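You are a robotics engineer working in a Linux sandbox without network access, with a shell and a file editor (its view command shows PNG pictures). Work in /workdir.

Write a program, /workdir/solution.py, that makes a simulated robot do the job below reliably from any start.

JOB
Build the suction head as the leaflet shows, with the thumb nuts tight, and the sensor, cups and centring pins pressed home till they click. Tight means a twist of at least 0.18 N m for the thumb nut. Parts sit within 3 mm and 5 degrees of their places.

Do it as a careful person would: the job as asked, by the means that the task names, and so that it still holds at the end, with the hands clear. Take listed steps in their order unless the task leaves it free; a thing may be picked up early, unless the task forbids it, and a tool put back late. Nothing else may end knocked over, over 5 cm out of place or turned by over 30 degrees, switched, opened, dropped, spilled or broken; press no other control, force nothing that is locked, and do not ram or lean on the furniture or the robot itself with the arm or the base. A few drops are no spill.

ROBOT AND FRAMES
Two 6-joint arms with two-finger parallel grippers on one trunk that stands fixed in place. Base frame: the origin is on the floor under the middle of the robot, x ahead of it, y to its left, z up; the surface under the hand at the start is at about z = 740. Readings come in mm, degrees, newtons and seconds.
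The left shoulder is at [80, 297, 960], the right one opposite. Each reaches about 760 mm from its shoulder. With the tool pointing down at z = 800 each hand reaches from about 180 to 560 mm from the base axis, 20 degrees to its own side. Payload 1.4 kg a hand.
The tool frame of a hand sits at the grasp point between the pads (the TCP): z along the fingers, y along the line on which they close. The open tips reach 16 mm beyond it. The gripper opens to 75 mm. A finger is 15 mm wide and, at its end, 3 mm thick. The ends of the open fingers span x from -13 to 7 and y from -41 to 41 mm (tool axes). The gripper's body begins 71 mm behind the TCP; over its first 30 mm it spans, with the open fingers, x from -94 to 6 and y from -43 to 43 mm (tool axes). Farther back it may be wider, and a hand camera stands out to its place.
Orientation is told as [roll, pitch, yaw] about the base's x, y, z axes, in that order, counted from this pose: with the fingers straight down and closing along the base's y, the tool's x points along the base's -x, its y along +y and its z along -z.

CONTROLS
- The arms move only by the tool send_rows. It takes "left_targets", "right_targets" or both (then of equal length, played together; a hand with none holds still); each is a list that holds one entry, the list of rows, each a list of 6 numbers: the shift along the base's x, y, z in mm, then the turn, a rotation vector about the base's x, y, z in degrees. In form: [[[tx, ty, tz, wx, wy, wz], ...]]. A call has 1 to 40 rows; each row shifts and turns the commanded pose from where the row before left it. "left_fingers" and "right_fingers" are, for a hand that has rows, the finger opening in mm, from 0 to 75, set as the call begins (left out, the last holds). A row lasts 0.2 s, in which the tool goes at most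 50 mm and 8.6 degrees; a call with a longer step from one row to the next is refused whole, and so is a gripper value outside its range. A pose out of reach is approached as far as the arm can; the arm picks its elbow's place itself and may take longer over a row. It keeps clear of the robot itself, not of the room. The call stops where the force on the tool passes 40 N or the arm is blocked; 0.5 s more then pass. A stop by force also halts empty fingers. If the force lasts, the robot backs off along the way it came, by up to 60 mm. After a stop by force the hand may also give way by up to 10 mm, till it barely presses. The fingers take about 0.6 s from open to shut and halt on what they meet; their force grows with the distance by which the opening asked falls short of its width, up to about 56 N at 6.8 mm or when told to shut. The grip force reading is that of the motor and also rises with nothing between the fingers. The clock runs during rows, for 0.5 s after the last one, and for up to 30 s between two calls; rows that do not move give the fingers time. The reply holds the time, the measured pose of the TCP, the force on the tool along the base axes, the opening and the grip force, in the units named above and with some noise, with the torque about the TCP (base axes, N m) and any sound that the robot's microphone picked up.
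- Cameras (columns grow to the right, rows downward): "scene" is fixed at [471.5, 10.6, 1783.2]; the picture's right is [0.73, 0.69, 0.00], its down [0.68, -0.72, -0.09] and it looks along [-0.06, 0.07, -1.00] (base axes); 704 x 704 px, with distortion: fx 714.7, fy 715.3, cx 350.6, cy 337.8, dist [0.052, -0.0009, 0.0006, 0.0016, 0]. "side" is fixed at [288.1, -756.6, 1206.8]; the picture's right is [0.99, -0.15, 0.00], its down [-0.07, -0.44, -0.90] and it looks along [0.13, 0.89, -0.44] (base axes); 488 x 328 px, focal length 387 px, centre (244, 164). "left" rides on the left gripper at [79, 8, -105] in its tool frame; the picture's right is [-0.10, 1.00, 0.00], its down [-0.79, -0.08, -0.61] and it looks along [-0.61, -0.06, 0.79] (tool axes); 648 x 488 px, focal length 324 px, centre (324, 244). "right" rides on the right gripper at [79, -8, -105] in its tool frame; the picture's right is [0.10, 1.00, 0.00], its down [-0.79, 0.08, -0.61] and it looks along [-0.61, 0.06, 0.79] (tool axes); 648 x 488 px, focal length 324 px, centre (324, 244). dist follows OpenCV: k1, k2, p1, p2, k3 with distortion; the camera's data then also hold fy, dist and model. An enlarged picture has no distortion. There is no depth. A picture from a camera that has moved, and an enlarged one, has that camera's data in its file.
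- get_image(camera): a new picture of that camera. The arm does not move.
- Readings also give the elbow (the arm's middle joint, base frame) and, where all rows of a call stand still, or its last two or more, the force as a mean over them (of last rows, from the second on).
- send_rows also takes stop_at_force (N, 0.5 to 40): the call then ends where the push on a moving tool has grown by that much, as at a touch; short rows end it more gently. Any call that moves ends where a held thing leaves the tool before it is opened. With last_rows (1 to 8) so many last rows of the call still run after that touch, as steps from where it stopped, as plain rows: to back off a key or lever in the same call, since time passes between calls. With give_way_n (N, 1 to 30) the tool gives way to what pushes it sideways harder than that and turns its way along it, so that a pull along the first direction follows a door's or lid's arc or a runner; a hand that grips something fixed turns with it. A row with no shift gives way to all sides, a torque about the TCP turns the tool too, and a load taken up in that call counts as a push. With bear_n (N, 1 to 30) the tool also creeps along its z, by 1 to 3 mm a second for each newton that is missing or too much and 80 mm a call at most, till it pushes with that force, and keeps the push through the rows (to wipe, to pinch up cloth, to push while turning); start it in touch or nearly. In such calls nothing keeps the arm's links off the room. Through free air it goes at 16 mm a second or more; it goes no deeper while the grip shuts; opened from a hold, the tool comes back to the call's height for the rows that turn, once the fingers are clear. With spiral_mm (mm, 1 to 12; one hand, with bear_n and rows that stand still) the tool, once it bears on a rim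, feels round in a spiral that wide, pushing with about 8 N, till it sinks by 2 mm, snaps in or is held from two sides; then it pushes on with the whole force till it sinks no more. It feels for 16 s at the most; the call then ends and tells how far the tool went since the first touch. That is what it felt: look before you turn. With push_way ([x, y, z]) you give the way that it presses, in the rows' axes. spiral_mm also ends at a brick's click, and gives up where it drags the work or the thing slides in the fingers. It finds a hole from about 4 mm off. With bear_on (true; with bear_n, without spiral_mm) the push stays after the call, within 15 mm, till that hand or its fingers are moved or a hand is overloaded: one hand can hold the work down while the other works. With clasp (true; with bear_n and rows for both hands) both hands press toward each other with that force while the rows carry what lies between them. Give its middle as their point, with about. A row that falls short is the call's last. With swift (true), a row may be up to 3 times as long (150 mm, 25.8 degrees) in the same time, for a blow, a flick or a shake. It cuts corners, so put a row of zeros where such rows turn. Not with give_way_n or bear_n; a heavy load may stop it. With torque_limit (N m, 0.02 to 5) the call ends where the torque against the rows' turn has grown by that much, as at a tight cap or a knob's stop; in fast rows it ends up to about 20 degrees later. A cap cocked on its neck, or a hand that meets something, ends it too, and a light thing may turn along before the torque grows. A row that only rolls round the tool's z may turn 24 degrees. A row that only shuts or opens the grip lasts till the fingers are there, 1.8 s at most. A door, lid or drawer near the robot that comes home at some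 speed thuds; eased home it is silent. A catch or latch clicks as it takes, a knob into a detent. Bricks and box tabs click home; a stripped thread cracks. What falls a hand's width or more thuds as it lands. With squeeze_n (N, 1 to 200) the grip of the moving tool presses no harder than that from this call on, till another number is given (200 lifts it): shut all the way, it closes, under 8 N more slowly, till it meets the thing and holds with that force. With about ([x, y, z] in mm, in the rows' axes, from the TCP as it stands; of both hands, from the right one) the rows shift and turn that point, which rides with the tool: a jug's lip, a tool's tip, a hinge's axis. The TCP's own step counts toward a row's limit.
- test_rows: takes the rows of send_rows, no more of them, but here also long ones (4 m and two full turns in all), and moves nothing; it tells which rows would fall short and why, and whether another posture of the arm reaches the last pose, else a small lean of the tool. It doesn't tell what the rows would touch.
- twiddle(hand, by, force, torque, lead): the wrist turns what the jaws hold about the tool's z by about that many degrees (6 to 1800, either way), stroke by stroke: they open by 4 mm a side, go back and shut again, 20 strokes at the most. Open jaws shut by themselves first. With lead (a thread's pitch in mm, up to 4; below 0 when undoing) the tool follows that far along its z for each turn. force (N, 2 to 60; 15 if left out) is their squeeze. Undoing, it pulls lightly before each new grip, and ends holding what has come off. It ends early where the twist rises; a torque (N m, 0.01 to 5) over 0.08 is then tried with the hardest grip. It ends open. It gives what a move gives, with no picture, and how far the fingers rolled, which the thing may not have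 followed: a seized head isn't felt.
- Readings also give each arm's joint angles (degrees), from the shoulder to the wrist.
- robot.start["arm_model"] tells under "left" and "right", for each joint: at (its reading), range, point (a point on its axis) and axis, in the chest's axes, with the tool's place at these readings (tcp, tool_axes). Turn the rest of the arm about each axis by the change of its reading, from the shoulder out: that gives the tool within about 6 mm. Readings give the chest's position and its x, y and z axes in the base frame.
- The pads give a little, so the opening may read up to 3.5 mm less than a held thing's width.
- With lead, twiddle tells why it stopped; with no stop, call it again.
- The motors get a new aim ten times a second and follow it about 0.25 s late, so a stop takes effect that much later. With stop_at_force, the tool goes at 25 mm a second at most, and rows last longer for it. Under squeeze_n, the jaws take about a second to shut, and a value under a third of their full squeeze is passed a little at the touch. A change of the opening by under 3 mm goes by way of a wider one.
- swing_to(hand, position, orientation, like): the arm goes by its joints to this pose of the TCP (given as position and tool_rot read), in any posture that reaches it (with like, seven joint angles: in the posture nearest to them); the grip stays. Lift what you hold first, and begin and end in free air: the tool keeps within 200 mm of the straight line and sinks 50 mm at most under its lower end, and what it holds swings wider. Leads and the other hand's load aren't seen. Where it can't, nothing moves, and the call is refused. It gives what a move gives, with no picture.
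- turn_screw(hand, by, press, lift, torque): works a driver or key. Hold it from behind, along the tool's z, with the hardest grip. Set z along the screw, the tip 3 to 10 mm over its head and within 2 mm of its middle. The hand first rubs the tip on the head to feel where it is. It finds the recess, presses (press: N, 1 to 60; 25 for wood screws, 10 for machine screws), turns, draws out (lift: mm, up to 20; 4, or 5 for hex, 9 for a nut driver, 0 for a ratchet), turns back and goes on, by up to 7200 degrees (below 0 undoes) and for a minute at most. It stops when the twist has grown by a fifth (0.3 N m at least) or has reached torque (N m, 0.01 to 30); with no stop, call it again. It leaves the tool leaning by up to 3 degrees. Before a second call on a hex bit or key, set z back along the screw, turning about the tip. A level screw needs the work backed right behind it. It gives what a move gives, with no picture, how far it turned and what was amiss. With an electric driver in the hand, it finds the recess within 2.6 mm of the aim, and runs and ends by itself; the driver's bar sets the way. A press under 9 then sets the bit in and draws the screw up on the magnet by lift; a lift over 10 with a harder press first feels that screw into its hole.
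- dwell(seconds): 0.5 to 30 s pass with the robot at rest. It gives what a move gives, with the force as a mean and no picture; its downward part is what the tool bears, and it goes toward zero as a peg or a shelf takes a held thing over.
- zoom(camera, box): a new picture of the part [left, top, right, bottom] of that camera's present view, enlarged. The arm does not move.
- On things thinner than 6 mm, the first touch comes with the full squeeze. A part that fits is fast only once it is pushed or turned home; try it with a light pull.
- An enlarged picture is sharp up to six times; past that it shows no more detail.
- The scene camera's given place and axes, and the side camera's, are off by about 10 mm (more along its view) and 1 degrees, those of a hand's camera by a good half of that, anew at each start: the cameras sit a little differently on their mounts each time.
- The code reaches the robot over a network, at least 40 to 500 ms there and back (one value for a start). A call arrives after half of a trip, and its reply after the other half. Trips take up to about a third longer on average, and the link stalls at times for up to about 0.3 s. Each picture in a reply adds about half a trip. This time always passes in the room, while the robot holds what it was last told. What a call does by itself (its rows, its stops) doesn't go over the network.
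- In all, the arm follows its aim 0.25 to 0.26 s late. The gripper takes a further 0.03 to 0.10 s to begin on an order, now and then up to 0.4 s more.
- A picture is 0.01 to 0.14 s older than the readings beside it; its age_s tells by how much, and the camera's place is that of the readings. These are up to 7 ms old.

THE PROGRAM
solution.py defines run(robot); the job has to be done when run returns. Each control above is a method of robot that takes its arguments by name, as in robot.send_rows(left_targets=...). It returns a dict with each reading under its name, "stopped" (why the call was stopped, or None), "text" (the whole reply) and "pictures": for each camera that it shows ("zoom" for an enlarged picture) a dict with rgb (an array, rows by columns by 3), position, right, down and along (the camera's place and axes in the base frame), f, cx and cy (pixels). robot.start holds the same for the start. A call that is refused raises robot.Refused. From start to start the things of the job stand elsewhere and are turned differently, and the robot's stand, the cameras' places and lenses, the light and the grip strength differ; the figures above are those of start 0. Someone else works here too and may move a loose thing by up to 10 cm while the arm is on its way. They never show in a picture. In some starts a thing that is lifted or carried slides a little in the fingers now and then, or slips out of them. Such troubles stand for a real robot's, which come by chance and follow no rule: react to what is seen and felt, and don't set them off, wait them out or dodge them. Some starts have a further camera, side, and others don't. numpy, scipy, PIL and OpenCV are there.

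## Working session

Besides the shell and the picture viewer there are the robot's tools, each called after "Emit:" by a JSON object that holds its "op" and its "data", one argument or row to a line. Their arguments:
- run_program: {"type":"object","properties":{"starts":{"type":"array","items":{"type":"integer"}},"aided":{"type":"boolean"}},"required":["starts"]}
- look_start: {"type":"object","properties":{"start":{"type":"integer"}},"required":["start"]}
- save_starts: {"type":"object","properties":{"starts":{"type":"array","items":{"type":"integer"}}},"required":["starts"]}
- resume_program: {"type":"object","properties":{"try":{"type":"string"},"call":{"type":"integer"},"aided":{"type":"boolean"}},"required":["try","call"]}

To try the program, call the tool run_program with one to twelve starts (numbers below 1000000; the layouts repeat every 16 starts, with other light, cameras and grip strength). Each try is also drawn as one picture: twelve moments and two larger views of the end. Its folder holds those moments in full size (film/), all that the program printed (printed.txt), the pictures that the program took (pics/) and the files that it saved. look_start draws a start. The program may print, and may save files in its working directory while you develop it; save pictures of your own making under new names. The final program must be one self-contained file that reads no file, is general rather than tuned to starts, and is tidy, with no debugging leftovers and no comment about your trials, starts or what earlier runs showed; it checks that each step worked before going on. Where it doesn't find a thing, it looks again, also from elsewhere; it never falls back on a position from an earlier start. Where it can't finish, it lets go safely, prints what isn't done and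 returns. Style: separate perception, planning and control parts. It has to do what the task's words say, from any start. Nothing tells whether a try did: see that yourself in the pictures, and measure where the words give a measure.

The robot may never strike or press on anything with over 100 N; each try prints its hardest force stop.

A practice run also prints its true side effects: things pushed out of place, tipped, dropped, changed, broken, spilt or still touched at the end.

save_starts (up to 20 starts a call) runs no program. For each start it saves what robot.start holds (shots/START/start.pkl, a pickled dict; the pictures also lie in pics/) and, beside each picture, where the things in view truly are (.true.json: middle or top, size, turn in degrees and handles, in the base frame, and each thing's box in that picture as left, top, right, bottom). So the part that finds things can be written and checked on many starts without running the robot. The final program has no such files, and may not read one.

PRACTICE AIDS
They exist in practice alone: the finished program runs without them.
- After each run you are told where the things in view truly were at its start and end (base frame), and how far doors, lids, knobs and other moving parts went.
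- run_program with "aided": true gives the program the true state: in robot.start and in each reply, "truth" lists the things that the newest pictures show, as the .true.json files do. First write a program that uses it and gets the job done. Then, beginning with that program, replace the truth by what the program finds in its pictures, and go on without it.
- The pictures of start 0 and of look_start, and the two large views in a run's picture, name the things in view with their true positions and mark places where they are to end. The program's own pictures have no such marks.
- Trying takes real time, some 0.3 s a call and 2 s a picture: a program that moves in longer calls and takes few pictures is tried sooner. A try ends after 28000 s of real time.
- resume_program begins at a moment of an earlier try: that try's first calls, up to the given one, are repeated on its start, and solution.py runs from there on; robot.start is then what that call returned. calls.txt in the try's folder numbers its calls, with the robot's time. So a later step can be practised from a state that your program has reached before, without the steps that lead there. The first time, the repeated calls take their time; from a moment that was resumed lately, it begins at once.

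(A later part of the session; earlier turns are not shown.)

```bash
cd /workdir && cat src/c_shapes.py src/d_fit.py
```

```text
# ======================================================================================
# The shapes of the things. Each has its origin in the middle of its underside.
# ======================================================================================

SIDES = (-1, 1)
TABLE = 740.0
PLATE_TOP, SOCKET_TOP, DOWEL_TOP, STUD_TOP, TRAY_TOP = 14.0, 34.0, 26.0, 90.0, 12.0
STUDS = [(100.0 * i, 55.0 * j) for i in SIDES for j in SIDES]
BUSHINGS = [(102.5 * i, 0.0) for i in SIDES]
COLLAR, BLOCK_PLACE = (38.0, 0.0), (-28.0, 0.0)
BARBS, BAR_TOP, BARB_FOOT, BARB_TOP = (-55.0, 0.0, 55.0), 15.7, 23.7, 32.8
SENSOR_HOLDER, PIN_HOLDERS = (95.0, -35.0), [(0.0, 30.0 * i) for i in SIDES]


def post(place, radius, low, high, chamfer=0.6):
    return Lathe([(radius, low), (radius, high, chamfer)], (*place, 0))


def tube(place, radius, bore, low, high, chamfer=0.5):
    return Lathe([(radius, low), (radius, high, chamfer)], (*place, 0), rings=[(bore, high)])


def hole(place, radius, z):
    return Lathe([(radius, z - 0.01, 0), (radius, z)], (*place, 0))


def hexagon(place, radius, low, high):
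    return Solid([(place[0] + radius * math.sin(a), place[1] + radius * math.cos(a), z)
                  for a in np.arange(6) * math.pi / 3 for z in (low, high)])


class Kind:
    """A sort of thing.

    period is the least turn about z after which it looks the same, 0 if it is round. A reversible
    one also looks the same upside down. tilts are the turns from upright in which one that is not
    round may lie. deck is the corner of a flat top on which other things may lie. tints are the colours that it
    shows: ranges of log(red / green), log(blue / green) and brightness, in even light.
    """

    def __init__(self, name, count, *pieces, tints, period=0, reversible=False, tilts=(), deck=None):
        self.name, self.count, self.shape, self.tints = name, count, Shape(*pieces), tints
        self.period, self.reversible, self.deck = period, reversible, deck
        self.tilts = [turn(tilt) for tilt in (0 * Z, *tilts)]
        self.height = self.shape.corners[:, 2].max()

    def turns(self, step):
        """The rotations after which it looks the same; for a round one, so many degrees apart."""
        spins = [pose(R=turn(yaw * Z)) for yaw in np.arange(0, 360, self.period or step)]
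        flips = [np.eye(4), pose(self.height * Z, turn(180 * X))][:1 + self.reversible]
        return np.array([flip @ spin for flip in flips for spin in spins])


GREEN = ((-0.25, -0.085), (-0.22, -0.06), (45, 190))
PALE = ((-0.08, 0.12), (-0.2, 0.08), (105, 400))
DARK = ((-0.16, 0.1), (-0.2, 0.1), (0, 115))
RED = ((0.45, 2), (-0.5, 0.2), (30, 300))
ORANGE = ((0.3, 1), (-2, -0.5), (60, 300))
BRASS = ((-0.03, 0.3), (-0.9, -0.2), (25, 300))
GLARE = ((-0.1, 0.2), (-0.5, 0.05), (190, 400))
BLUE = ((-1.2, -0.2), (0.32, 1), (35, 250))
NAVY = ((-0.6, -0.05), (0.07, 0.5), (0, 130))

FRAME = Kind("frame", 1,
             *[box((-119.9, 119.9), (40 * s, 69.8 * s), (6.4, PLATE_TOP)) for s in SIDES],
             *[box(xs, (-40, 40), (6.4, PLATE_TOP)) for xs in ((-119.9, -85), (-66, 60), (85, 119.9))],
             *[Lathe([(3.95, PLATE_TOP), (3.95, 75.2), (3.95, 87.9, 0), (3.0, 89.8)], (*place, 0))
               for place in STUDS],
             *[tube(place, 9.9, 5.2, PLATE_TOP, 33.8, 0.3) for place in BUSHINGS],
             tube(COLLAR, 10.85, 6.3, PLATE_TOP, SOCKET_TOP, 0.3),
             *[post((BLOCK_PLACE[0] + 19 * s, 0), 2.85, PLATE_TOP, DOWEL_TOP, 1.0) for s in SIDES],
             tints=[PALE], period=360, deck=(120, 70, PLATE_TOP))
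SENSOR_TRAY = Kind("sensor tray", 1, box((-145, 145), (-65, 65), (0, TRAY_TOP)),
                   *[post((x, 30 * s), 2.8, TRAY_TOP, 21) for x in (-110, -55, 0) for s in SIDES],
                   tube(SENSOR_HOLDER, 10.7, 6.4, TRAY_TOP, 31.7),
                   tints=[DARK], period=360, deck=(145, 65, TRAY_TOP))
PIN_TRAY = Kind("pin tray", 1, box((-145, 145), (-65, 65), (0, TRAY_TOP)),
                *[post((x, 30 * s), 4.0, TRAY_TOP, 26.4) for x in (55, 110) for s in SIDES],
                *[tube(place, 9.6, 5.4, TRAY_TOP, 31.5) for place in PIN_HOLDERS],
                tints=[DARK], period=360, deck=(145, 65, TRAY_TOP))
SENSOR = Kind("sensor", 1, Lathe([(5.95, 0, 0.7), (5.95, 68), (5.95, 82, 0.7)]),
              tints=[DARK, ORANGE])
BLOCK = Kind("vacuum block", 1, box((-27.9, 27.9), (-17.9, 17.9), (0.2, 29.8)),
             *[hole((19 * s, 0), 3.45, 29.8) for s in SIDES],
             *[tube((0, 9 * s), 5.05, 1.8, 37.8, 41) for s in SIDES],
             *[Lathe([(5.5, 30), (5.5, 37)], (0, 9 * s, 0), drawn=False) for s in SIDES],
             tints=[NAVY], period=180,
             tilts=[s * tilt for s in SIDES for tilt in (18 * X, 18 * Y, 90 * X, 90 * Y, 160 * Y)])
SLEEVE = Kind("spacer sleeve", 4,
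              Lathe([(8.93, 0, 0.4), (8.93, 44.4, 0.4)], rings=[(4.58, 0), (4.58, 44.4)]),
              tints=[DARK], reversible=True)
RAIL = Kind("cup rail", 2, box((-115, 115), (-13.8, 13.8), (0, BAR_TOP)),
            *[hole((100 * s, 0), 4.85, BAR_TOP) for s in SIDES],
            *[hexagon((x, 0), 7.5, BAR_TOP, BARB_FOOT) for x in BARBS],
            *[post((x, 0), 2.65, BARB_FOOT, BARB_TOP, 0.7) for x in BARBS],
            tints=[RED], period=180, tilts=[90 * X, -90 * X])
NUT = Kind("thumb nut", 4, Lathe([(8.83, 0), (8.83, 4.65), (12.63, 4.65, 0.2), (12.63, 16.73, 0.2)],
                                 rings=[(4.3, 0), (4.3, 16.73)]),
           tints=[BRASS, GLARE])
CUP = Kind("suction cup", 6, Lathe([(6.8, 0), (6.8, 9.5, 0), (11.2, 14), (7, 17.2, 0), (11.2, 21.5),
                                    (7, 24, 0), (12, 27.2, 0), (12, 28)], rings=[(2.6, 0)]),
           tints=[BLUE])
PIN = Kind("centring pin", 2,
           Lathe([(4.97, 0, 1.1), (4.97, 20.2), (7.5, 20.2), (7.5, 95.6, 0), (2, 112)]),
           tints=[PALE])
HOLDERS = {SENSOR: (SENSOR_TRAY, [SENSOR_HOLDER]), PIN: (PIN_TRAY, PIN_HOLDERS)}

# The robot's own body from above: ((middle, half length) in x and in y, top).
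PLATFORM = [(((20, 145), (0, 435)), 865), *[(((60, 55), (300 * s, 55)), 1020) for s in SIDES],
            (((-60, 40), (0, 40)), 1500)]

# The gripper, in the tool frame.
FINGERTIP, WIDE_OPEN = 16.0, 75.0


def finger_shape(side):
    """One finger, with its pad on the plane y = 0. It is a plate that widens toward the palm."""
    stations = ((FINGERTIP, -6.1, 0, 2.85), (-10.7, -28.8, 0.7, 7.6), (-46.5, -63.5, 3.9, 22.5))
    tip, knee, root = np.array([[(x, side * y, z) for x in (6.3, back) for y in (inner, outer)]
                                for z, back, inner, outer in stations])
    return Shape(Solid(np.r_[tip, knee], lines=[(tip[1], knee[1]), (tip[2], knee[2]),
                                                (tip[0], tip[1]), (tip[0], tip[2])]),
                 Solid(np.r_[knee, root], lines=[(knee[1], root[1]),
                                                 (knee[2], (knee[2] + root[2]) / 2)]),
                 Solid([(x, side * y, z) for y in (4, 24)
                        for x, z in ((7, -46.5), (-64, -46.5), (-95, -54), (-95, -70), (7, -70))],
                       drawn=False))


FINGERS = [finger_shape(side) for side in SIDES]
PALM = Shape(box((-95, 7), (-43, 43), (-102, -64)), Lathe([(32, -165), (32, -100)], (-44, 0, 0)))
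WRIST = Shape(box((-85, 30), (-45, 45), (-265, -150)))
CAMERA = Shape(box((65, 103), (-26, 26), (-133, -91)), box((0, 80), (-14, 14), (-135, -108)))


def fingers_at(opening):
    return Shape(*[Placed(finger, pose(Y * side * (opening / 2 - 0.1))) for finger, side in zip(FINGERS, SIDES)])

# ======================================================================================
# Perception: pictures, and fitting shapes to their edges
# ======================================================================================

class View:
    """One picture with its lens. Things in it are told in the camera's own frame."""

    def __init__(self, picture):
        self.rgb = np.ascontiguousarray(picture["rgb"])
        self.f = float(picture["f"])
        self.centre = np.array([picture["cx"], picture["cy"]], float) - 0.5
        self.size = np.array(self.rgb.shape[1::-1])
        axes = np.c_[picture["right"], picture["down"], picture["along"]]
        self.told = pose(picture["position"], Rotation.from_matrix(axes).as_matrix())
        self.tone = cv2.GaussianBlur(self.rgb.astype(np.float32), (0, 0), 0.8)
        self._slopes = {}

    def lens(self):
        return np.array([[self.f, 0, self.centre[0]], [0, self.f, self.centre[1]], [0, 0, 1]])

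    def project(self, points):
        points = np.asarray(points, float)
        return self.f * points[..., :2] / np.maximum(points[..., 2:], 1e-3) + self.centre

    def ray(self, pixel):
        return np.r_[(np.asarray(pixel, float) - self.centre) / self.f, 1]

    def holds(self, pixels, border=3):
        return ((pixels >= border) & (pixels <= self.size - 1 - border)).all(-1)

    def sample(self, image, pixels):
        pixels = np.asarray(pixels, np.float32)
        grid = pixels.reshape(len(pixels), -1, 2)
        values = cv2.remap(image, grid, None, cv2.INTER_LINEAR, borderMode=cv2.BORDER_REPLICATE)
        return values.reshape(pixels.shape[:-1] + image.shape[2:])

    def slopes(self, stride):
        """How clear an edge lies near each stride-th pixel, for eight directions of its normal."""
        if stride not in self._slopes:
            xx, xy, yy = np.zeros((3,) + self.rgb.shape[:2], np.float32)
            for channel in range(3):
                soft = cv2.GaussianBlur(16 * np.sqrt(self.tone[..., channel] + 6), (0, 0), 0.8)
                gx, gy = (cv2.Sobel(soft, cv2.CV_32F, k, 1 - k, scale=1 / 8) for k in (1, 0))
                xx, xy, yy = xx + gx * gx, xy + gx * gy, yy + gy * gy
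            power = xx + yy + 1e-6
            clear, maps = 255 * power / (power + 16), []
            kernel = np.ones((2 * (stride // 2) + 3,) * 2, np.uint8)
            for k in range(8):
                c, s = math.cos(k * math.pi / 8), math.sin(k * math.pi / 8)
                share = (c * c * xx + 2 * c * s * xy + s * s * yy) / power
                along = (clear * cv2.pow(share, 6)).astype(np.uint8)
                maps.append(cv2.blur(cv2.dilate(along, kernel), (stride | 3,) * 2)[::stride, ::stride])
            self._slopes[stride] = np.array(maps)
        return self._slopes[stride]


def visible_edges(view, shape, T, screens=(), spacing=5.0):
    """Edge points of a shape at T that the camera sees: places, pixels and normals in the picture.

    screens are the placed shapes that may stand in front of it.
    """
    eye = inverse(T)[:3, 3]
    step = spacing * max(np.linalg.norm(eye - shape.middle), 60) / view.f
    local, tangents = shape.edges(eye, step)
    points = apply(T, local)
    keep = (points[:, 2] > 25) & view.holds(view.project(points))
    local, tangents, points = local[keep], tangents[keep], points[keep]
    keep = ~shape.hides(eye, local)
    for screen in screens:
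        if keep.any():
            keep[keep] = ~screen.hides(np.zeros(3), points[keep], 0.8)
    points, tangents = points[keep], tangents[keep] @ T[:3, :3].T
    pixels = view.project(points)
    along = view.project(points + 0.01 * tangents) - pixels
    along /= np.linalg.norm(along, axis=1, keepdims=True) + 1e-12
    return points, pixels, np.c_[-along[:, 1], along[:, 0]]


def edge_candidates(view, pixels, normals, reach, count=4):
    """The clearest edges across each pixel: their offsets along the normal and their weights."""
    offsets = np.arange(-reach - 2, reach + 3)
    line = pixels[:, None] + offsets[:, None] * normals[:, None]
    along = np.c_[normals[:, 1], -normals[:, 0]][:, None]
    tones = sum(view.sample(view.tone, line + k * along) for k in (-1.5, 0, 1.5)) / 3
    slope = np.linalg.norm(tones[:, 2:] - tones[:, :-2], axis=2) / 2
    left, mid, right = slope[:, :-2], slope[:, 1:-1], slope[:, 2:]
    peaks = np.where((mid >= left) & (mid > right), mid, 0)
    best = np.argsort(-peaks, axis=1)[:, :count]
    left, mid, right, peak = (np.take_along_axis(a, best, 1) for a in (left, mid, right, peaks))
    where = best - reach + np.clip((left - right) / (2 * (left - 2 * mid + right) - 1e-9), -0.5, 0.5)
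    peak *= 8 / np.sqrt(np.take_along_axis(tones[:, 2:-2].mean(2), best, 1) + 6)
    return where, peak ** 2 / (peak ** 2 + 3.5 ** 2) * (peak > 1.2)


class Sighting:
    """What a fit found: the pose, how well the edges bear it out and how much they tell.

    information is the inverse covariance of a step about the point `about`. support is the share
    of the count of edge points that were found. evidence also grows with the length of those
    edges, and so tells between poses that show more or fewer of them.
    """

    def __init__(self, T, about, information, support=0.0, count=0, evidence=0.0):
        self.T, self.about, self.information = T, about, information
        self.support, self.count, self.evidence = support, count, evidence


def fit(views, shape, T, spread, screens=(), reach=8, about=None, rounds=3, expected=None):
    """Fits the pose T of a shape to the views' edges.

    All views are from one camera at one place. spread is the covariance of the likely step from
    the expected pose (T if none), about the point `about`; reach is how many pixels off the edges
    may be at T.
    """
    start, prior = T if expected is None else expected, np.linalg.inv(spread)
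    if about is None:
        about = apply(start, shape.middle)
    anchor = apply(inverse(start), about)
    finest = max(view.f for view in views)
    for stage in range(rounds):
        now = reach * (3.0 / reach) ** (stage / max(rounds - 1, 1)) if reach > 3 else 3
        rows = []
        for view in views:
            span = max(3, int(now * view.f / finest + 0.5))
            points, pixels, normals = visible_edges(view, shape, T, screens)
            if len(points):
                where, weight = edge_candidates(view, pixels, normals, span)
                where += ((pixels - view.centre) * normals).sum(1)[:, None]
                rows.append((apply(inverse(T), points), normals, where, weight,
                             np.full(len(points), view.f), np.full(len(points), span)))
        if not rows:
            return Sighting(T, about, np.zeros((6, 6)))
        local, normals, where, weight, f, span = (np.concatenate(a) for a in zip(*rows))
        for width in (0.55, 0.45, 0.36, 0.3, 0.25):
            p, centre = apply(T, local), apply(T, anchor)
            flat = (p[:, :2] * normals).sum(1) / p[:, 2]
            miss = where - (f * flat)[:, None]
            sigma = np.maximum(span * width, 0.9)[:, None]
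            likely = weight * np.exp(-0.5 * (miss / sigma) ** 2)
            total = likely.sum(1)
            trust = total / (total + 0.15)
            miss = (likely * miss).sum(1) / (total + 1e-9)
            slope = np.c_[normals, -flat] * (f / p[:, 2])[:, None]
            J = np.c_[slope, np.cross(p - centre, slope) * math.pi / 180]
            weighted = J * (trust / (2.0 * sigma[:, 0]) ** 2)[:, None]
            information = weighted.T @ J
            step = np.linalg.solve(information + prior,
                                   weighted.T @ miss - prior @ step_between(start, T, about))
            T = nudged(T, step, centre)
    cells = np.c_[p[:, :2] * (f / p[:, 2] / 5)[:, None], np.abs(normals[:, 0]) > 0.7, f].round()
    _, which, crowd = np.unique(cells, axis=0, return_inverse=True, return_counts=True)
    girth = 2 * math.pi * shape.radius * sum(view.f for view in views) / p[:, 2].mean() / 5
    return Sighting(T, apply(T, anchor), information, float(likely.max(1).mean()), len(local),
                    float(((likely.max(1) - 0.35) / crowd[which.ravel()]).sum() / girth))


def slide(maps, layers, cells, reach):
    """The mean of the maps' layers under a pattern of cells, for every shift within reach."""
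    shifts, (u, v) = np.arange(-reach, reach + 1), cells.round().astype(int).T
    _, height, width = maps.shape
    rows = ((v[:, None] + shifts).clip(0, height - 1) + layers[:, None] * height) * width
    columns = (u[:, None] + shifts).clip(0, width - 1)
    total = maps.ravel()[rows[:, :, None] + columns[:, None, :]].sum(0, dtype=np.uint16)
    return total / np.float32(255 * max(len(cells), 1))


class Pattern:
    """The picture of a shape as a pattern of edges, with probes just inside and outside it."""

    def __init__(self, view, shape, T, screens, spacing):
        _, pixels, normals = visible_edges(view, shape, T, screens, spacing)
        every = len(pixels) // 120 + 1
        self.view, self.middle = view, view.project(apply(T, shape.middle))
        self.offsets, self.normals = pixels[::every] - self.middle, normals[::every]
        self.ways = np.arctan2(self.normals[:, 1], self.normals[:, 0]) * 8 / math.pi
        self.shape, self.T, self.probes = shape, T, None

    def edge_match(self, roll, stride, reach):
        cells = (self.middle + self.offsets @ turn(roll * Z)[:2, :2].T) / stride
        return slide(self.view.slopes(stride), np.round(self.ways + roll / 22.5).astype(int) % 8, cells, reach)

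    def tint_match(self, tint, roll, stride, reach):
        """How well a map of a colour, with a cell for each stride, fills the outline and ends there."""
        if self.probes is None:
            view, back = self.view, inverse(self.T)
            probes = np.vstack([self.offsets + side * 2.5 * view.f / self.T[2, 3] * self.normals
                                for side in SIDES])
            far = np.c_[(probes + self.middle - view.centre) / view.f, np.ones(len(probes))] * 3000
            inside = self.shape.hides(back[:3, 3], apply(back, far))
            self.probes = probes[inside][::2], probes[~inside]
        within, beyond = (slide(tint[None], np.zeros(len(probes), int),
                                (self.middle + probes @ turn(roll * Z)[:2, :2].T) / stride, reach)
                          for probes in self.probes)
        return 0.5 * within - 0.25 * beyond


def search(view, shape, guesses, screens, reach, stride, rolls=(0,), tint=None, each=1):
    """Slides and rolls the pictures of a shape at the guessed poses over a view, up to reach pixels.

    Gives the poses that match best, the best first.
    """
    peaks, steps = [], int(reach / stride + 0.5)
    for T in guesses:
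        pattern = Pattern(view, shape, T, screens, 5.0 + stride)
        for roll in rolls if len(pattern.ways) > 7 else ():
            score = pattern.edge_match(roll, stride, steps)
            if tint is not None:
                score += pattern.tint_match(tint, roll, stride, steps)
            for _ in range(each):
                _, best, _, (u, v) = cv2.minMaxLoc(score)
                cv2.circle(score, (u, v), 3, -1, -1)
                peaks.append((best, T, roll, pattern.middle, stride * (np.array([u, v]) - steps)))
    for _, T, roll, middle, shift in sorted(peaks, key=lambda peak: -peak[0]):
        ray = unit(view.ray(middle))
        yield pose(R=turn_between(ray, view.ray(middle + shift)) @ turn(ray * roll)) @ T


def any_attitude(kind, middle):
    """Poses of a round thing with its middle there which, rolled about the line of sight, are all
    that it can have; and those rolls."""
    step = min(math.degrees(6 / kind.shape.radius), 22.5)
    facing = turn_between(Z, -middle)
    attitudes = [facing @ turn(aspect * Y) for aspect in np.arange(10, 91 if kind.reversible else 171, 20)]
    return [pose(middle - R @ kind.shape.middle, R) for R in attitudes], np.arange(0, 360, step)
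```

```bash
cd /workdir && cat src/f_arm.py src/g_world.py src/h_eyes.py
```

```text
# ======================================================================================
# The model of the arms: their linkage, and how far they truly are from where they read
# ======================================================================================

HANDS = ("left", "right")
TOOL_DOWN = np.diag([-1.0, 1.0, -1.0])


def turns_about(axis, degrees):
    """Rotation matrices about base axis 0, 1 or 2, for an array of angles."""
    c, s = np.cos(np.radians(degrees)), np.sin(np.radians(degrees))
    R = np.zeros(np.shape(c) + (3, 3))
    i, j = (axis + 1) % 3, (axis + 2) % 3
    R[..., axis, axis], R[..., i, i], R[..., j, j], R[..., i, j], R[..., j, i] = 1, c, c, -s, s
    return R


def poses(p, R):
    """Poses from arrays of places and rotations."""
    T = np.zeros(np.broadcast_shapes(np.shape(p)[:-1], np.shape(R)[:-2]) + (4, 4))
    T[..., :3, :3], T[..., :3, 3], T[..., 3, 3] = R, p, 1
    return T


class Linkage:
    """The six joints of one arm. All methods also take arrays of joint sets or poses."""

    LOW = np.array([-148.0, -88, 24, -88, 2, -118])
    HIGH = np.array([173.0, 118, 175, 88, 178, 118])
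    OFFSET, UPPER, FORE, BEND, NECK = 20.0, 264.0, 252.25, 13.76, 73.9
    TO_TCP = np.array([44.0, 0, 166.3])

    def __init__(self, hand):
        self.mirror = 1 if hand == "right" else -1
        self.shoulder = np.array([60.0, -300 * self.mirror, 960])

    def chain(self, q):
        """The places of the shoulder, the elbow and the two wrist joints."""
        swing = np.radians(self.mirror * q[..., :1])
        out = np.cos(swing) * X + np.sin(swing) * Y
        pitches = np.radians(np.cumsum(q[..., 1:4], -1) - (0, self.BEND, 0))[..., None]
        links = (np.sin(pitches) * out[..., None, :] + np.cos(pitches) * Z) \
            * np.array([[self.UPPER], [self.FORE], [self.NECK]])
        first = (self.shoulder + self.OFFSET * out)[..., None, :]
        return np.cumsum(np.concatenate([first, links], -2), -2)

    def pose(self, q):
        R = (turns_about(2, self.mirror * q[..., 0]) @ turns_about(1, q[..., 1:4].sum(-1) - 180)
             @ turns_about(0, self.mirror * (90 - q[..., 4]))
             @ turns_about(2, -self.mirror * q[..., 5]) @ TOOL_DOWN)
        return poses(self.chain(q)[..., 3, :] + R @ self.TO_TCP, R)

    def joints(self, T):
        """The joints for a pose; not a number where it is too far."""
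        wrist = T[..., :3, 3] - T[..., :3, :3] @ self.TO_TCP - self.shoulder
        swing = np.degrees(np.arctan2(wrist[..., 1], wrist[..., 0]))
        M = turns_about(2, -swing) @ T[..., :3, :3] @ TOOL_DOWN
        pitch = np.arctan2(M[..., 0, 2], M[..., 2, 2]) + math.pi
        out = np.hypot(wrist[..., 0], wrist[..., 1]) - self.OFFSET - self.NECK * np.sin(pitch)
        up = wrist[..., 2] - self.NECK * np.cos(pitch)
        cosine = (out ** 2 + up ** 2 - self.UPPER ** 2 - self.FORE ** 2) / (2 * self.UPPER * self.FORE)
        elbow = np.arccos(np.where(np.abs(cosine) < 1, cosine, np.nan))
        lift = np.arctan2(out, up) - np.arctan2(self.FORE * np.sin(elbow),
                                                self.UPPER + self.FORE * np.cos(elbow))
        yaw = np.arcsin(np.clip(M[..., 1, 2], -1, 1))
        roll = np.arctan2(M[..., 1, 0], M[..., 1, 1])
        q = np.degrees(np.stack([self.mirror * np.radians(swing), lift, elbow, pitch - lift - elbow,
                                 self.mirror * yaw, -self.mirror * roll], -1))
        return q + (0, 0, self.BEND, -self.BEND, 90, 0)

    def slack(self, q):
        """How many degrees the joints are inside their ranges."""
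        return np.nan_to_num(np.minimum(q - self.LOW, self.HIGH - q).min(-1), nan=-90)


class Calibration:
    """A Kalman filter over the errors of both arms and the place of the frame.

    For each arm it holds the joints' offsets and sag, the error of the hand camera's mount and a
    remainder that is forgotten as the arm moves on. It learns from every sight of the frame.
    """

    BASE, FRAME_PLACE = slice(0, 6), slice(6, 9)
    JOINTS, TOOL, MOUNT, REST = slice(0, 9), slice(9, 15), slice(15, 21), slice(21, 27)
    REST_SPREAD = np.array([0.8, 0.8, 0.8, 0.2, 0.2, 0.2])
    PIVOT = np.array([450.0, 0, 740])

    def __init__(self):
        self.links = {hand: Linkage(hand) for hand in HANDS}
        self.frame_at_first = np.eye(4)
        per_arm = np.r_[[2.5] * 6, [1.0] * 3, [1.0] * 3, [0.3] * 3, [5.0] * 3, [0.4] * 3,
                        self.REST_SPREAD]
        spread = np.r_[20, 20, 8, 0.3, 0.3, 1.2, [0.01] * 3, per_arm, per_arm]
        self.x, self.P = np.zeros(len(spread)), np.diag(spread ** 2)
        self.own = {hand: 9 + 27 * k + np.arange(27) for k, hand in enumerate(HANDS)}

    def _parts(self, hand, x):
        own = x[self.own[hand]]
        before = nudged(np.eye(4), x[self.BASE], self.PIVOT)
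        after = nudged(np.eye(4), own[self.TOOL] + own[self.REST])
        return before, own[self.JOINTS], after

    def _bend(self, hand, q, errors):
        """How far the links stand from the joints' readings."""
        chain = self.links[hand].chain(q)
        out = np.linalg.norm((chain - chain[..., 3:, :])[..., :2], axis=-1)
        pitch = np.radians(q[..., 1:4].sum(-1))
        loads = np.stack([out[..., 0] / 400 - 1, out[..., 1] / 250 - 1, np.sin(pitch)], -1)
        return errors[:6] + (loads * errors[6:]) @ np.eye(6)[1:4]

    def tool(self, hand, q, x=None):
        """The true pose of the tool at these joint readings."""
        before, errors, after = self._parts(hand, self.x if x is None else x)
        return before @ self.links[hand].pose(q + self._bend(hand, q, errors)) @ after

    def joints(self, hand, T):
        """The joint readings at which the tool truly has this pose."""
        before, errors, after = self._parts(hand, self.x)
        links = self.links[hand].joints(inverse(before) @ T @ inverse(after))
        return links - self._bend(hand, links - self._bend(hand, links, errors), errors)

    def mount(self, hand, x=None):
        """The pose of the hand camera in the tool frame."""
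        s = self.links[hand].mirror
        right, along = unit([0.0972 * s, 0.9953, 0]), unit([-0.6096, 0.0595 * s, 0.7905])
        down = unit(np.cross(along, right))
        nominal = pose([79.3, -7.75 * s, -104.6], np.c_[np.cross(down, along), down, along])
        return nudged(nominal, (self.x if x is None else x)[self.own[hand]][self.MOUNT])

    def camera(self, hand, q, x=None):
        return self.tool(hand, q, x) @ self.mount(hand, x)

    def frame(self, x=None):
        dx, dy, yaw = (self.x if x is None else x)[self.FRAME_PLACE]
        return nudged(self.frame_at_first, np.array([dx, dy, 0, 0, 0, yaw]))

    def _slopes(self, seen, about):
        """How the pose seen(x) changes with the state, as steps about a point."""
        T = seen(self.x)
        return np.array([step_between(T, seen(self.x + 1e-3 * d), about) / 1e-3
                         for d in np.eye(len(self.x))]).T

    def expect(self, seen, about):
        """The covariance of the pose seen(x), which is one as a camera sees it."""
        H = self._slopes(seen, about)
        return H @ self.P @ H.T

    def learn(self, seen, sighting, floor):
        """Takes in a sighting of the pose seen(x); floor is the covariance it can't get under."""
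        noise = np.linalg.inv(sighting.information + 1e-6 * np.eye(6)) + floor
        before = self.x.copy()
        for _ in range(2):
            H = self._slopes(seen, sighting.about)
            back = step_between(sighting.T, seen(self.x), sighting.about)
            gain = self.P @ H.T @ np.linalg.inv(H @ self.P @ H.T + noise)
            self.x = before + gain @ (H @ (self.x - before) - back)
        self.P -= gain @ H @ self.P
        self.P = (self.P + self.P.T) / 2

    def arm_moved(self, hand, degrees):
        keep = 0.9 * math.exp(-degrees / 60)
        rest = self.own[hand][self.REST]
        self.x[rest] *= keep
        self.P[rest] *= keep
        self.P[:, rest] *= keep
        self.P[rest, rest] += (1 - keep ** 2) * self.REST_SPREAD ** 2

    def frame_disturbed(self, shift, yaw):
        at = np.arange(len(self.x))[self.FRAME_PLACE]
        self.P[at, at] += np.array([shift, shift, yaw]) ** 2

    def frame_seen_at(self, T, first):
        """Takes the frame's pose from the fixed camera. The first one defines the world's axes."""
        if first or np.abs(step_between(self.frame(), T)).max() > 1.0:
            at = np.arange(len(self.x))[self.FRAME_PLACE]
            self.frame_at_first, self.x[at], self.P[at], self.P[:, at] = T, 0, 0, 0
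            self.frame_disturbed(*((0.01, 0.01) if first else (0.7, 0.3)))
# ======================================================================================
# What is known of the workplace
# ======================================================================================

class Thing:
    """A thing with its pose on the table, on the frame or in a hand.

    doubt is the covariance of a step about its middle, in the axes of what carries it.
    """

    def __init__(self, kind, local, doubt, carrier="table"):
        self.kind, self.local, self.doubt, self.carrier = kind, local, doubt, carrier


def resting(kind, R, camera, ray, floor):
    """The pose in which a thing, so turned, lies on the floor with its middle on a camera's ray."""
    way, corners = camera[:3, :3] @ ray, (kind.shape.corners - kind.shape.middle) @ R.T
    height = TABLE + kind.shape.middle[2]
    for _ in range(0 if kind.deck else 2):
        middle = camera[:3, 3] + way * (height - camera[2, 3]) / way[2]
        height = (floor(corners + middle) - corners[:, 2]).max()
    return pose(camera[:3, 3] + way * (height - camera[2, 3]) / way[2] - R @ kind.shape.middle, R)


def settled(R):
    """A rotation, set upright, level or upside down if it nearly is."""
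    axis = R[:3, 2]
    nearest = max((Z, -Z, unit(axis * (1, 1, 0))), key=lambda way: way @ axis)
    return (turn_between(axis, nearest) if angle(axis, nearest) < 12 else np.eye(3)) @ R[:3, :3]


def disc(radius):
    return cv2.getStructuringElement(cv2.MORPH_ELLIPSE, (2 * int(radius) + 1,) * 2)


class Terrain:
    """A map of how high everything stands, in cells of 2 mm."""

    CELL, CORNER, SIZE = 2.0, np.array([-140.0, -760.0]), np.array([540, 760])
    MARGINS = (0, 2, 6, 12, 20)

    def __init__(self, world, but=()):
        self.heights = world.ground.copy()
        shapes = [(thing.kind.shape, world.pose(thing)) for thing in world.things
                  if thing.carrier not in HANDS and thing not in but]
        points = np.vstack([apply(T, shape.skin(2.0)) for shape, T in shapes])
        np.maximum.at(self.heights.ravel(), self.cells(points), np.float32(points[:, 2]))
        grown, self.grown = self.heights, []
        for more in np.diff((0, *self.MARGINS)):
            grown = cv2.dilate(grown, disc(more / self.CELL))
            self.grown.append(grown.ravel())

    @classmethod
    def places(cls):
        cells = np.indices(cls.SIZE).transpose(1, 2, 0) * cls.CELL + cls.CORNER
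        return np.dstack([cells, np.full(cls.SIZE, TABLE)])

    @classmethod
    def cells(cls, points):
        rows, columns = (((points[..., k] - np.float32(cls.CORNER[k])) / cls.CELL + 0.5)
                         .astype(np.int32).clip(0, cls.SIZE[k] - 1) for k in (0, 1))
        return rows * np.int32(cls.SIZE[1]) + columns

    def gaps(self, tools, points):
        """For each margin and pose, how far the lowest of these points of a tool is above the map."""
        placed = (np.float32(tools[:, :3]).reshape(-1, 4) @ np.float32(np.c_[points, np.ones(len(points))]).T)
        placed = placed.reshape(len(tools), 3, -1).transpose(0, 2, 1)
        cells = self.cells(placed)
        return np.array([(placed[..., 2] - grown[cells]).min(1) for grown in self.grown])


class Body:
    """The link to the robot, with its newest readings."""

    def __init__(self, robot):
        self.robot, self.readings = robot, dict(robot.start)

    def call(self, control, **arguments):
        reply = getattr(self.robot, control)(**arguments)
        self.readings.update((key, value) for key, value in reply.items() if key != "pictures")
        return reply

    def joints(self, hand):
        """The joint angles, from the tool's pose, which is read more finely than they are."""
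        R = Rotation.from_euler("xyz", self.readings[hand + "_tool_rot"], degrees=True).as_matrix()
        fine = Linkage(hand).joints(pose(self.readings[hand + "_position"], R @ TOOL_DOWN))
        coarse = np.delete(np.array(self.readings[hand + "_joint angles"], float), 2)
        return fine if np.abs(fine - coarse).max() < 1.5 else coarse

    def opening(self, hand):
        return float(self.readings[hand + "_opening"])


class World:
    """The things, and where they and the hands are."""

    def __init__(self, body):
        self.body, self.calibration = body, Calibration()
        self.frame = Thing(FRAME, np.eye(4), np.zeros((6, 6)), "frame")
        self.things = [self.frame]
        self.table_top = self.ground = None

    def carrier_pose(self, carrier):
        if carrier in HANDS:
            return self.calibration.tool(carrier, self.body.joints(carrier))
        return self.calibration.frame() if carrier == "frame" else np.eye(4)

    def pose(self, thing):
        return self.carrier_pose(thing.carrier) @ thing.local

    def hand_over(self, thing, carrier, T=None):
        """Notes that something else now carries a thing, where it is or at the pose T."""
        T = self.pose(thing) if T is None else T
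        change = inverse(self.carrier_pose(carrier)) @ self.carrier_pose(thing.carrier)
        thing.local, thing.doubt = inverse(self.carrier_pose(carrier)) @ T, turned(thing.doubt, change)
        thing.carrier = carrier

    def touches(self, thing, point, height):
        """Notes that a point of a thing has met something at a known height."""
        carrier, middle, at = self.carrier_pose(thing.carrier), *apply(thing.local, [thing.kind.shape.middle, point])
        slope = carrier[2, :3] @ lever(at - middle)[:3]
        gain = thing.doubt @ slope / (slope @ thing.doubt @ slope + 0.3 ** 2)
        thing.local = nudged(thing.local, gain * (height - apply(carrier, at)[2]), middle)
        thing.doubt = thing.doubt - np.outer(gain, slope @ thing.doubt)

    def load(self, hand):
        return next((thing for thing in self.things if thing.carrier == hand), None)

    def floor(self, points):
        """The height of the table, or of the deck that is well under each point."""
        heights = np.full(len(points), TABLE)
        for thing in self.things:
            if thing.kind.deck:
                local = np.abs(apply(inverse(self.pose(thing)), points))
                heights[(local[:, :2] + 2.5 < thing.kind.deck[:2]).all(1)] = TABLE + thing.kind.deck[2]
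        return heights

    def likelihood(self, kind, T):
        """A bonus for a usual way to lie, and a penalty for leaning with nothing to lean on."""
        tilt = angle(T[:3, 2], Z * (np.sign(T[2, 2]) if kind.reversible else 1))
        if abs(wrap(tilt, 90)) < 10:
            return 0.06 if tilt < 45 else 0.0
        around = apply(T, kind.shape.middle) + (kind.shape.radius + 6) * turns_about(2, np.arange(0, 360, 30)) @ X
        return -0.04 if np.ptp(self.floor(around)) else -0.2

    def clashes(self, kind, T, but=()):
        """Whether a thing of this kind at T would be where another one is."""
        middle = kind.shape.middle
        core = apply(T, np.vstack([middle, middle + 0.5 * (kind.shape.skin(kind.shape.radius / 5) - middle)]))
        for other in (thing for thing in self.things if thing not in but):
            local = apply(inverse(self.pose(other)), core)
            if np.linalg.norm(local[0] - other.kind.shape.middle) < kind.shape.radius + other.kind.shape.radius:
                inside = other.kind.shape.distance(local) < 0.5
                if other.kind.deck and not kind.deck:
                    inside &= local[:, 2] > other.kind.deck[2] + 2
                if inside.mean() > 0.06:
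                    return True
        return False

    def assembly(self, but=()):
        """The shape of the frame with all that is on it."""
        return Shape(*[Placed(thing.kind.shape, thing.local) for thing in self.things
                       if thing.carrier == "frame" and thing not in but])

    def screens(self, camera, but=()):
        """All that may hide something from a camera, placed in the camera's frame."""
        carriers = {name: inverse(camera) @ self.carrier_pose(name) for name in (*HANDS, "frame", "table")}
        found = [Placed(t.kind.shape, carriers[t.carrier] @ t.local) for t in self.things if t not in but]
        return found + [Placed(shape, carriers[hand]) for hand in HANDS
                        for shape in (fingers_at(self.body.opening(hand)), PALM)]
# ======================================================================================
# Perception: looking with the hand cameras
# ======================================================================================

class Eye:
    """The camera on one hand."""

    SEEN = 0.45

    def __init__(self, world, hand):
        self.world, self.hand, self.calibration = world, hand, world.calibration
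        self.views = []

    def camera(self, x=None):
        return self.calibration.camera(self.hand, self.world.body.joints(self.hand), x)

    def look(self, closely_at=None, radius=30.0):
        """Takes a picture, and an enlarged one of a ball round a point if one is given."""
        body = self.world.body
        self.views = [View(body.call("get_image", camera=self.hand)["pictures"][self.hand])]
        if closely_at is not None:
            view, point = self.views[0], apply(inverse(self.camera()), closely_at)
            times = min(view.size[1] / 2 / (view.f * radius / max(point[2], 50)), 4)
            half = view.size / times / 2
            middle = np.clip(view.project(point), half, view.size - half)
            if times > 1.5:
                part = [int(v) for v in np.r_[middle - half, middle + half]]
                self.views.append(View(body.call("zoom", camera=self.hand, box=part)["pictures"]["zoom"]))

    def _reach(self, shape, T, doubt, about):
        """How many pixels from its pose T a shape may show."""
        points = apply(T, shape.corners[::len(shape.corners) // 8])
        slips = [np.sqrt(np.trace((lever(p - about) @ doubt @ lever(p - about).T)[:3, :3])) / max(p[2], 80)
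                 for p in points]
        return float(np.clip(2.2 * self.views[0].f * np.median(slips), 4, 70))

    def _sharpen(self, shape, rough, doubt, screens, expected):
        """Carries a fit on in the enlarged picture, if there is one."""
        if len(self.views) == 1:
            return rough
        reach = int(2.5 * self.views[1].f / self.views[0].f)
        return fit(self.views, shape, rough.T, doubt, screens, reach, apply(expected @ inverse(rough.T), rough.about),
                   expected=expected)

    def _best_fit(self, shape, T, doubt, screens, about, others=()):
        """Fits a shape from T and some other poses, searching as widely as the doubt asks for."""
        wide, reach, starts = self.views[0], self._reach(shape, T, doubt, about), [T]
        if reach > 7 or others:
            rolls, stride = ((-6, -3, 0, 3, 6), 4) if reach > 30 else ((0,), 2)
            starts += itertools.islice(search(wide, shape, [T, *others], screens, reach, stride, rolls),
                                       3 if reach > 30 or others else 1)
        rough = max((fit([wide], shape, start, doubt, screens, 9 if reach > 30 else 6, about, expected=T)
                     for start in starts), key=lambda sighting: sighting.support)
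        return self._sharpen(shape, rough, doubt, screens, T)

    def learn_mount(self):
        """Finds the camera's place on the hand from the fingers' outlines."""
        def seen(x):
            return inverse(self.calibration.mount(self.hand, x))

        T = seen(self.calibration.x)
        about, fingers = T[:3, 3], fingers_at(self.world.body.opening(self.hand))
        doubt = self.calibration.expect(seen, about)
        found = max((fit(self.views, fingers, shifted(T, (dx, dy, 0)), doubt, (), 9, about, expected=T)
                     for dx in (-8, -3, 3, 8) for dy in (-8, -3, 3, 8)), key=lambda s: s.support)
        print('  mount', round(found.support, 2), step_between(T, found.T))  # DEV
        if found.support > 0.5:
            self.calibration.learn(seen, found, spread_of(0.1, 0.2))
        return found.support > 0.5

    def learn_from_frame(self, but=()):
        """Corrects the calibration by the frame and what is on it. Tells whether that was seen."""
        def seen(x):
            return inverse(self.camera(x)) @ self.calibration.frame(x)

        world, T = self.world, seen(self.calibration.x)
        screens = world.screens(self.camera(), [t for t in world.things if t.carrier == "frame" and t not in but])
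        found = self._best_fit(world.assembly(but), T, self.calibration.expect(seen, T[:3, 3]), screens, T[:3, 3])
        good = found.support > self.SEEN and found.count > 60
        before = world.carrier_pose(self.hand)  # DEV
        if good:
            self.calibration.learn(seen, found, spread_of(0.1, 0.04))
        print('  frame', round(found.support, 2), found.count, 'tool', step_between(before, world.carrier_pose(self.hand)), 'place', self.calibration.x[6:9])  # DEV
        return good

    def sight(self, thing, slack, others=()):
        """Corrects the pose of a thing that is in a hand or on the frame. Tells whether it was seen.

        slack is the covariance of what may have happened to it, and others are more poses to try.
        """
        shape, to_camera = thing.kind.shape, inverse(self.camera()) @ self.world.carrier_pose(thing.carrier)
        T, doubt = to_camera @ thing.local, turned(thing.doubt + slack, to_camera)
        about, screens = apply(T, shape.middle), self.world.screens(self.camera(), [thing])
        found = self._best_fit(shape, T, 2 * doubt, screens, about, [to_camera @ each for each in others])
        good = found.support > self.SEEN and found.count > 20
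        before = thing.local  # DEV
        if good:
            noise = np.linalg.inv(found.information + 1e-6 * np.eye(6)) \
                + spread_of([0.05, 0.05, 0.8], 0.2, turn_between(Z, about))
            gain = doubt @ np.linalg.inv(doubt + noise)
            thing.local = inverse(to_camera) @ nudged(T, gain @ step_between(T, found.T, about), about)
            thing.doubt = turned(doubt - gain @ doubt, inverse(to_camera))
        print('  sight', thing.kind.name, round(found.support, 2), found.count, step_between(before, thing.local, apply(before, shape.middle)), 'along %.1f' % (step_between(T, found.T, about)[:3] @ unit(about)), 'sd', np.sqrt(np.diag(thing.doubt)))  # DEV
        return good

    def find(self, thing):
        """Finds a loose thing near where it was last seen, however it lies. Tells whether it did."""
        world, kind, wide, camera = self.world, thing.kind, self.views[0], self.camera()
        back, screens = inverse(camera), world.screens(camera, [thing])
        T, middle = back @ thing.local, apply(back @ thing.local, kind.shape.middle)
        reach = 16 * wide.f / middle[2]
        rolls = np.arange(-2, 3) * math.degrees(4 / kind.shape.radius) if kind.period else (0,)
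        starts = list(itertools.islice(search(wide, kind.shape, [T], screens, reach, 2, rolls, each=2), 2))
        if kind.period:
            level = turn(heading(thing.local[:3, 0]) * Z)
            guesses = [back @ resting(kind, level @ tilt, camera, middle, world.floor) for tilt in kind.tilts]
        else:
            guesses, rolls = any_attitude(kind, middle)
        starts += itertools.islice(search(wide, kind.shape, guesses, (), reach, 2, rolls), 5)
        trials = []
        for start in starts:
            lying = resting(kind, settled(camera @ start), camera, apply(start, kind.shape.middle), world.floor)
            doubt = turned(spread_of([4, 4, 2.5], [2, 2, 8] if abs(lying[2, 2]) > 0.999 and not kind.period else 8), back)
            found = fit([wide], kind.shape, back @ lying, doubt, screens, 6)
            merit = 0.4 * found.support + found.evidence + world.likelihood(kind, camera @ found.T)
            trials.append((merit - world.clashes(kind, camera @ found.T, [thing]), found, doubt, back @ lying))
        merit, found, doubt, lying = max(trials, key=lambda trial: trial[0])
        found = self._sharpen(kind.shape, found, doubt, screens, lying)
        good = merit > 0 and found.support > self.SEEN and found.count > 20
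        print('  find', kind.name, round(found.support, 2), found.count, [(round(t[0], 2), round(angle((camera @ t[1].T)[:3, 2], Z))) for t in trials], 'was', round(angle(thing.local[:3, 2], Z)), 'off', apply(camera, found.about) - apply(camera, middle))  # DEV
        if good:
            self._learn_from_lying(thing, found)
            thing.local, thing.doubt = self.camera() @ found.T, spread_of(1.0, 2.0)
        return good

    def _learn_from_lying(self, thing, found):
        """Corrects the calibration by a thing that lies at a known height, near a known place."""
        kind, camera = thing.kind, self.camera()
        lying = resting(kind, settled(camera @ found.T), camera, found.about, self.world.floor)
        apart = (apply(thing.local, kind.shape.middle) - apply(lying, kind.shape.middle)) * (1, 1, 0)
        flat = abs(wrap(angle(lying[:3, 2], Z), 90)) < 0.1 and angle(lying[:3, 2], (camera @ found.T)[:3, 2]) < 4
        sideways = max(3.0, np.linalg.norm(apart))
        floor = spread_of([sideways, sideways, 0.5 if flat else 5], 60) + turned(
            spread_of([0, 0, 1], 0), turn_between(Z, camera[:3, :3] @ found.about))
        before = self.world.carrier_pose(self.hand)  # DEV
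        self.calibration.learn(lambda x: inverse(self.camera(x)) @ shifted(lying, apart), found,
                               turned(floor, inverse(camera)))
        print('  learnt', step_between(before, self.world.carrier_pose(self.hand)), 'rest', apply(self.camera(), found.about)[2].round(1), apply(lying, kind.shape.middle)[2].round(1))  # DEV
```

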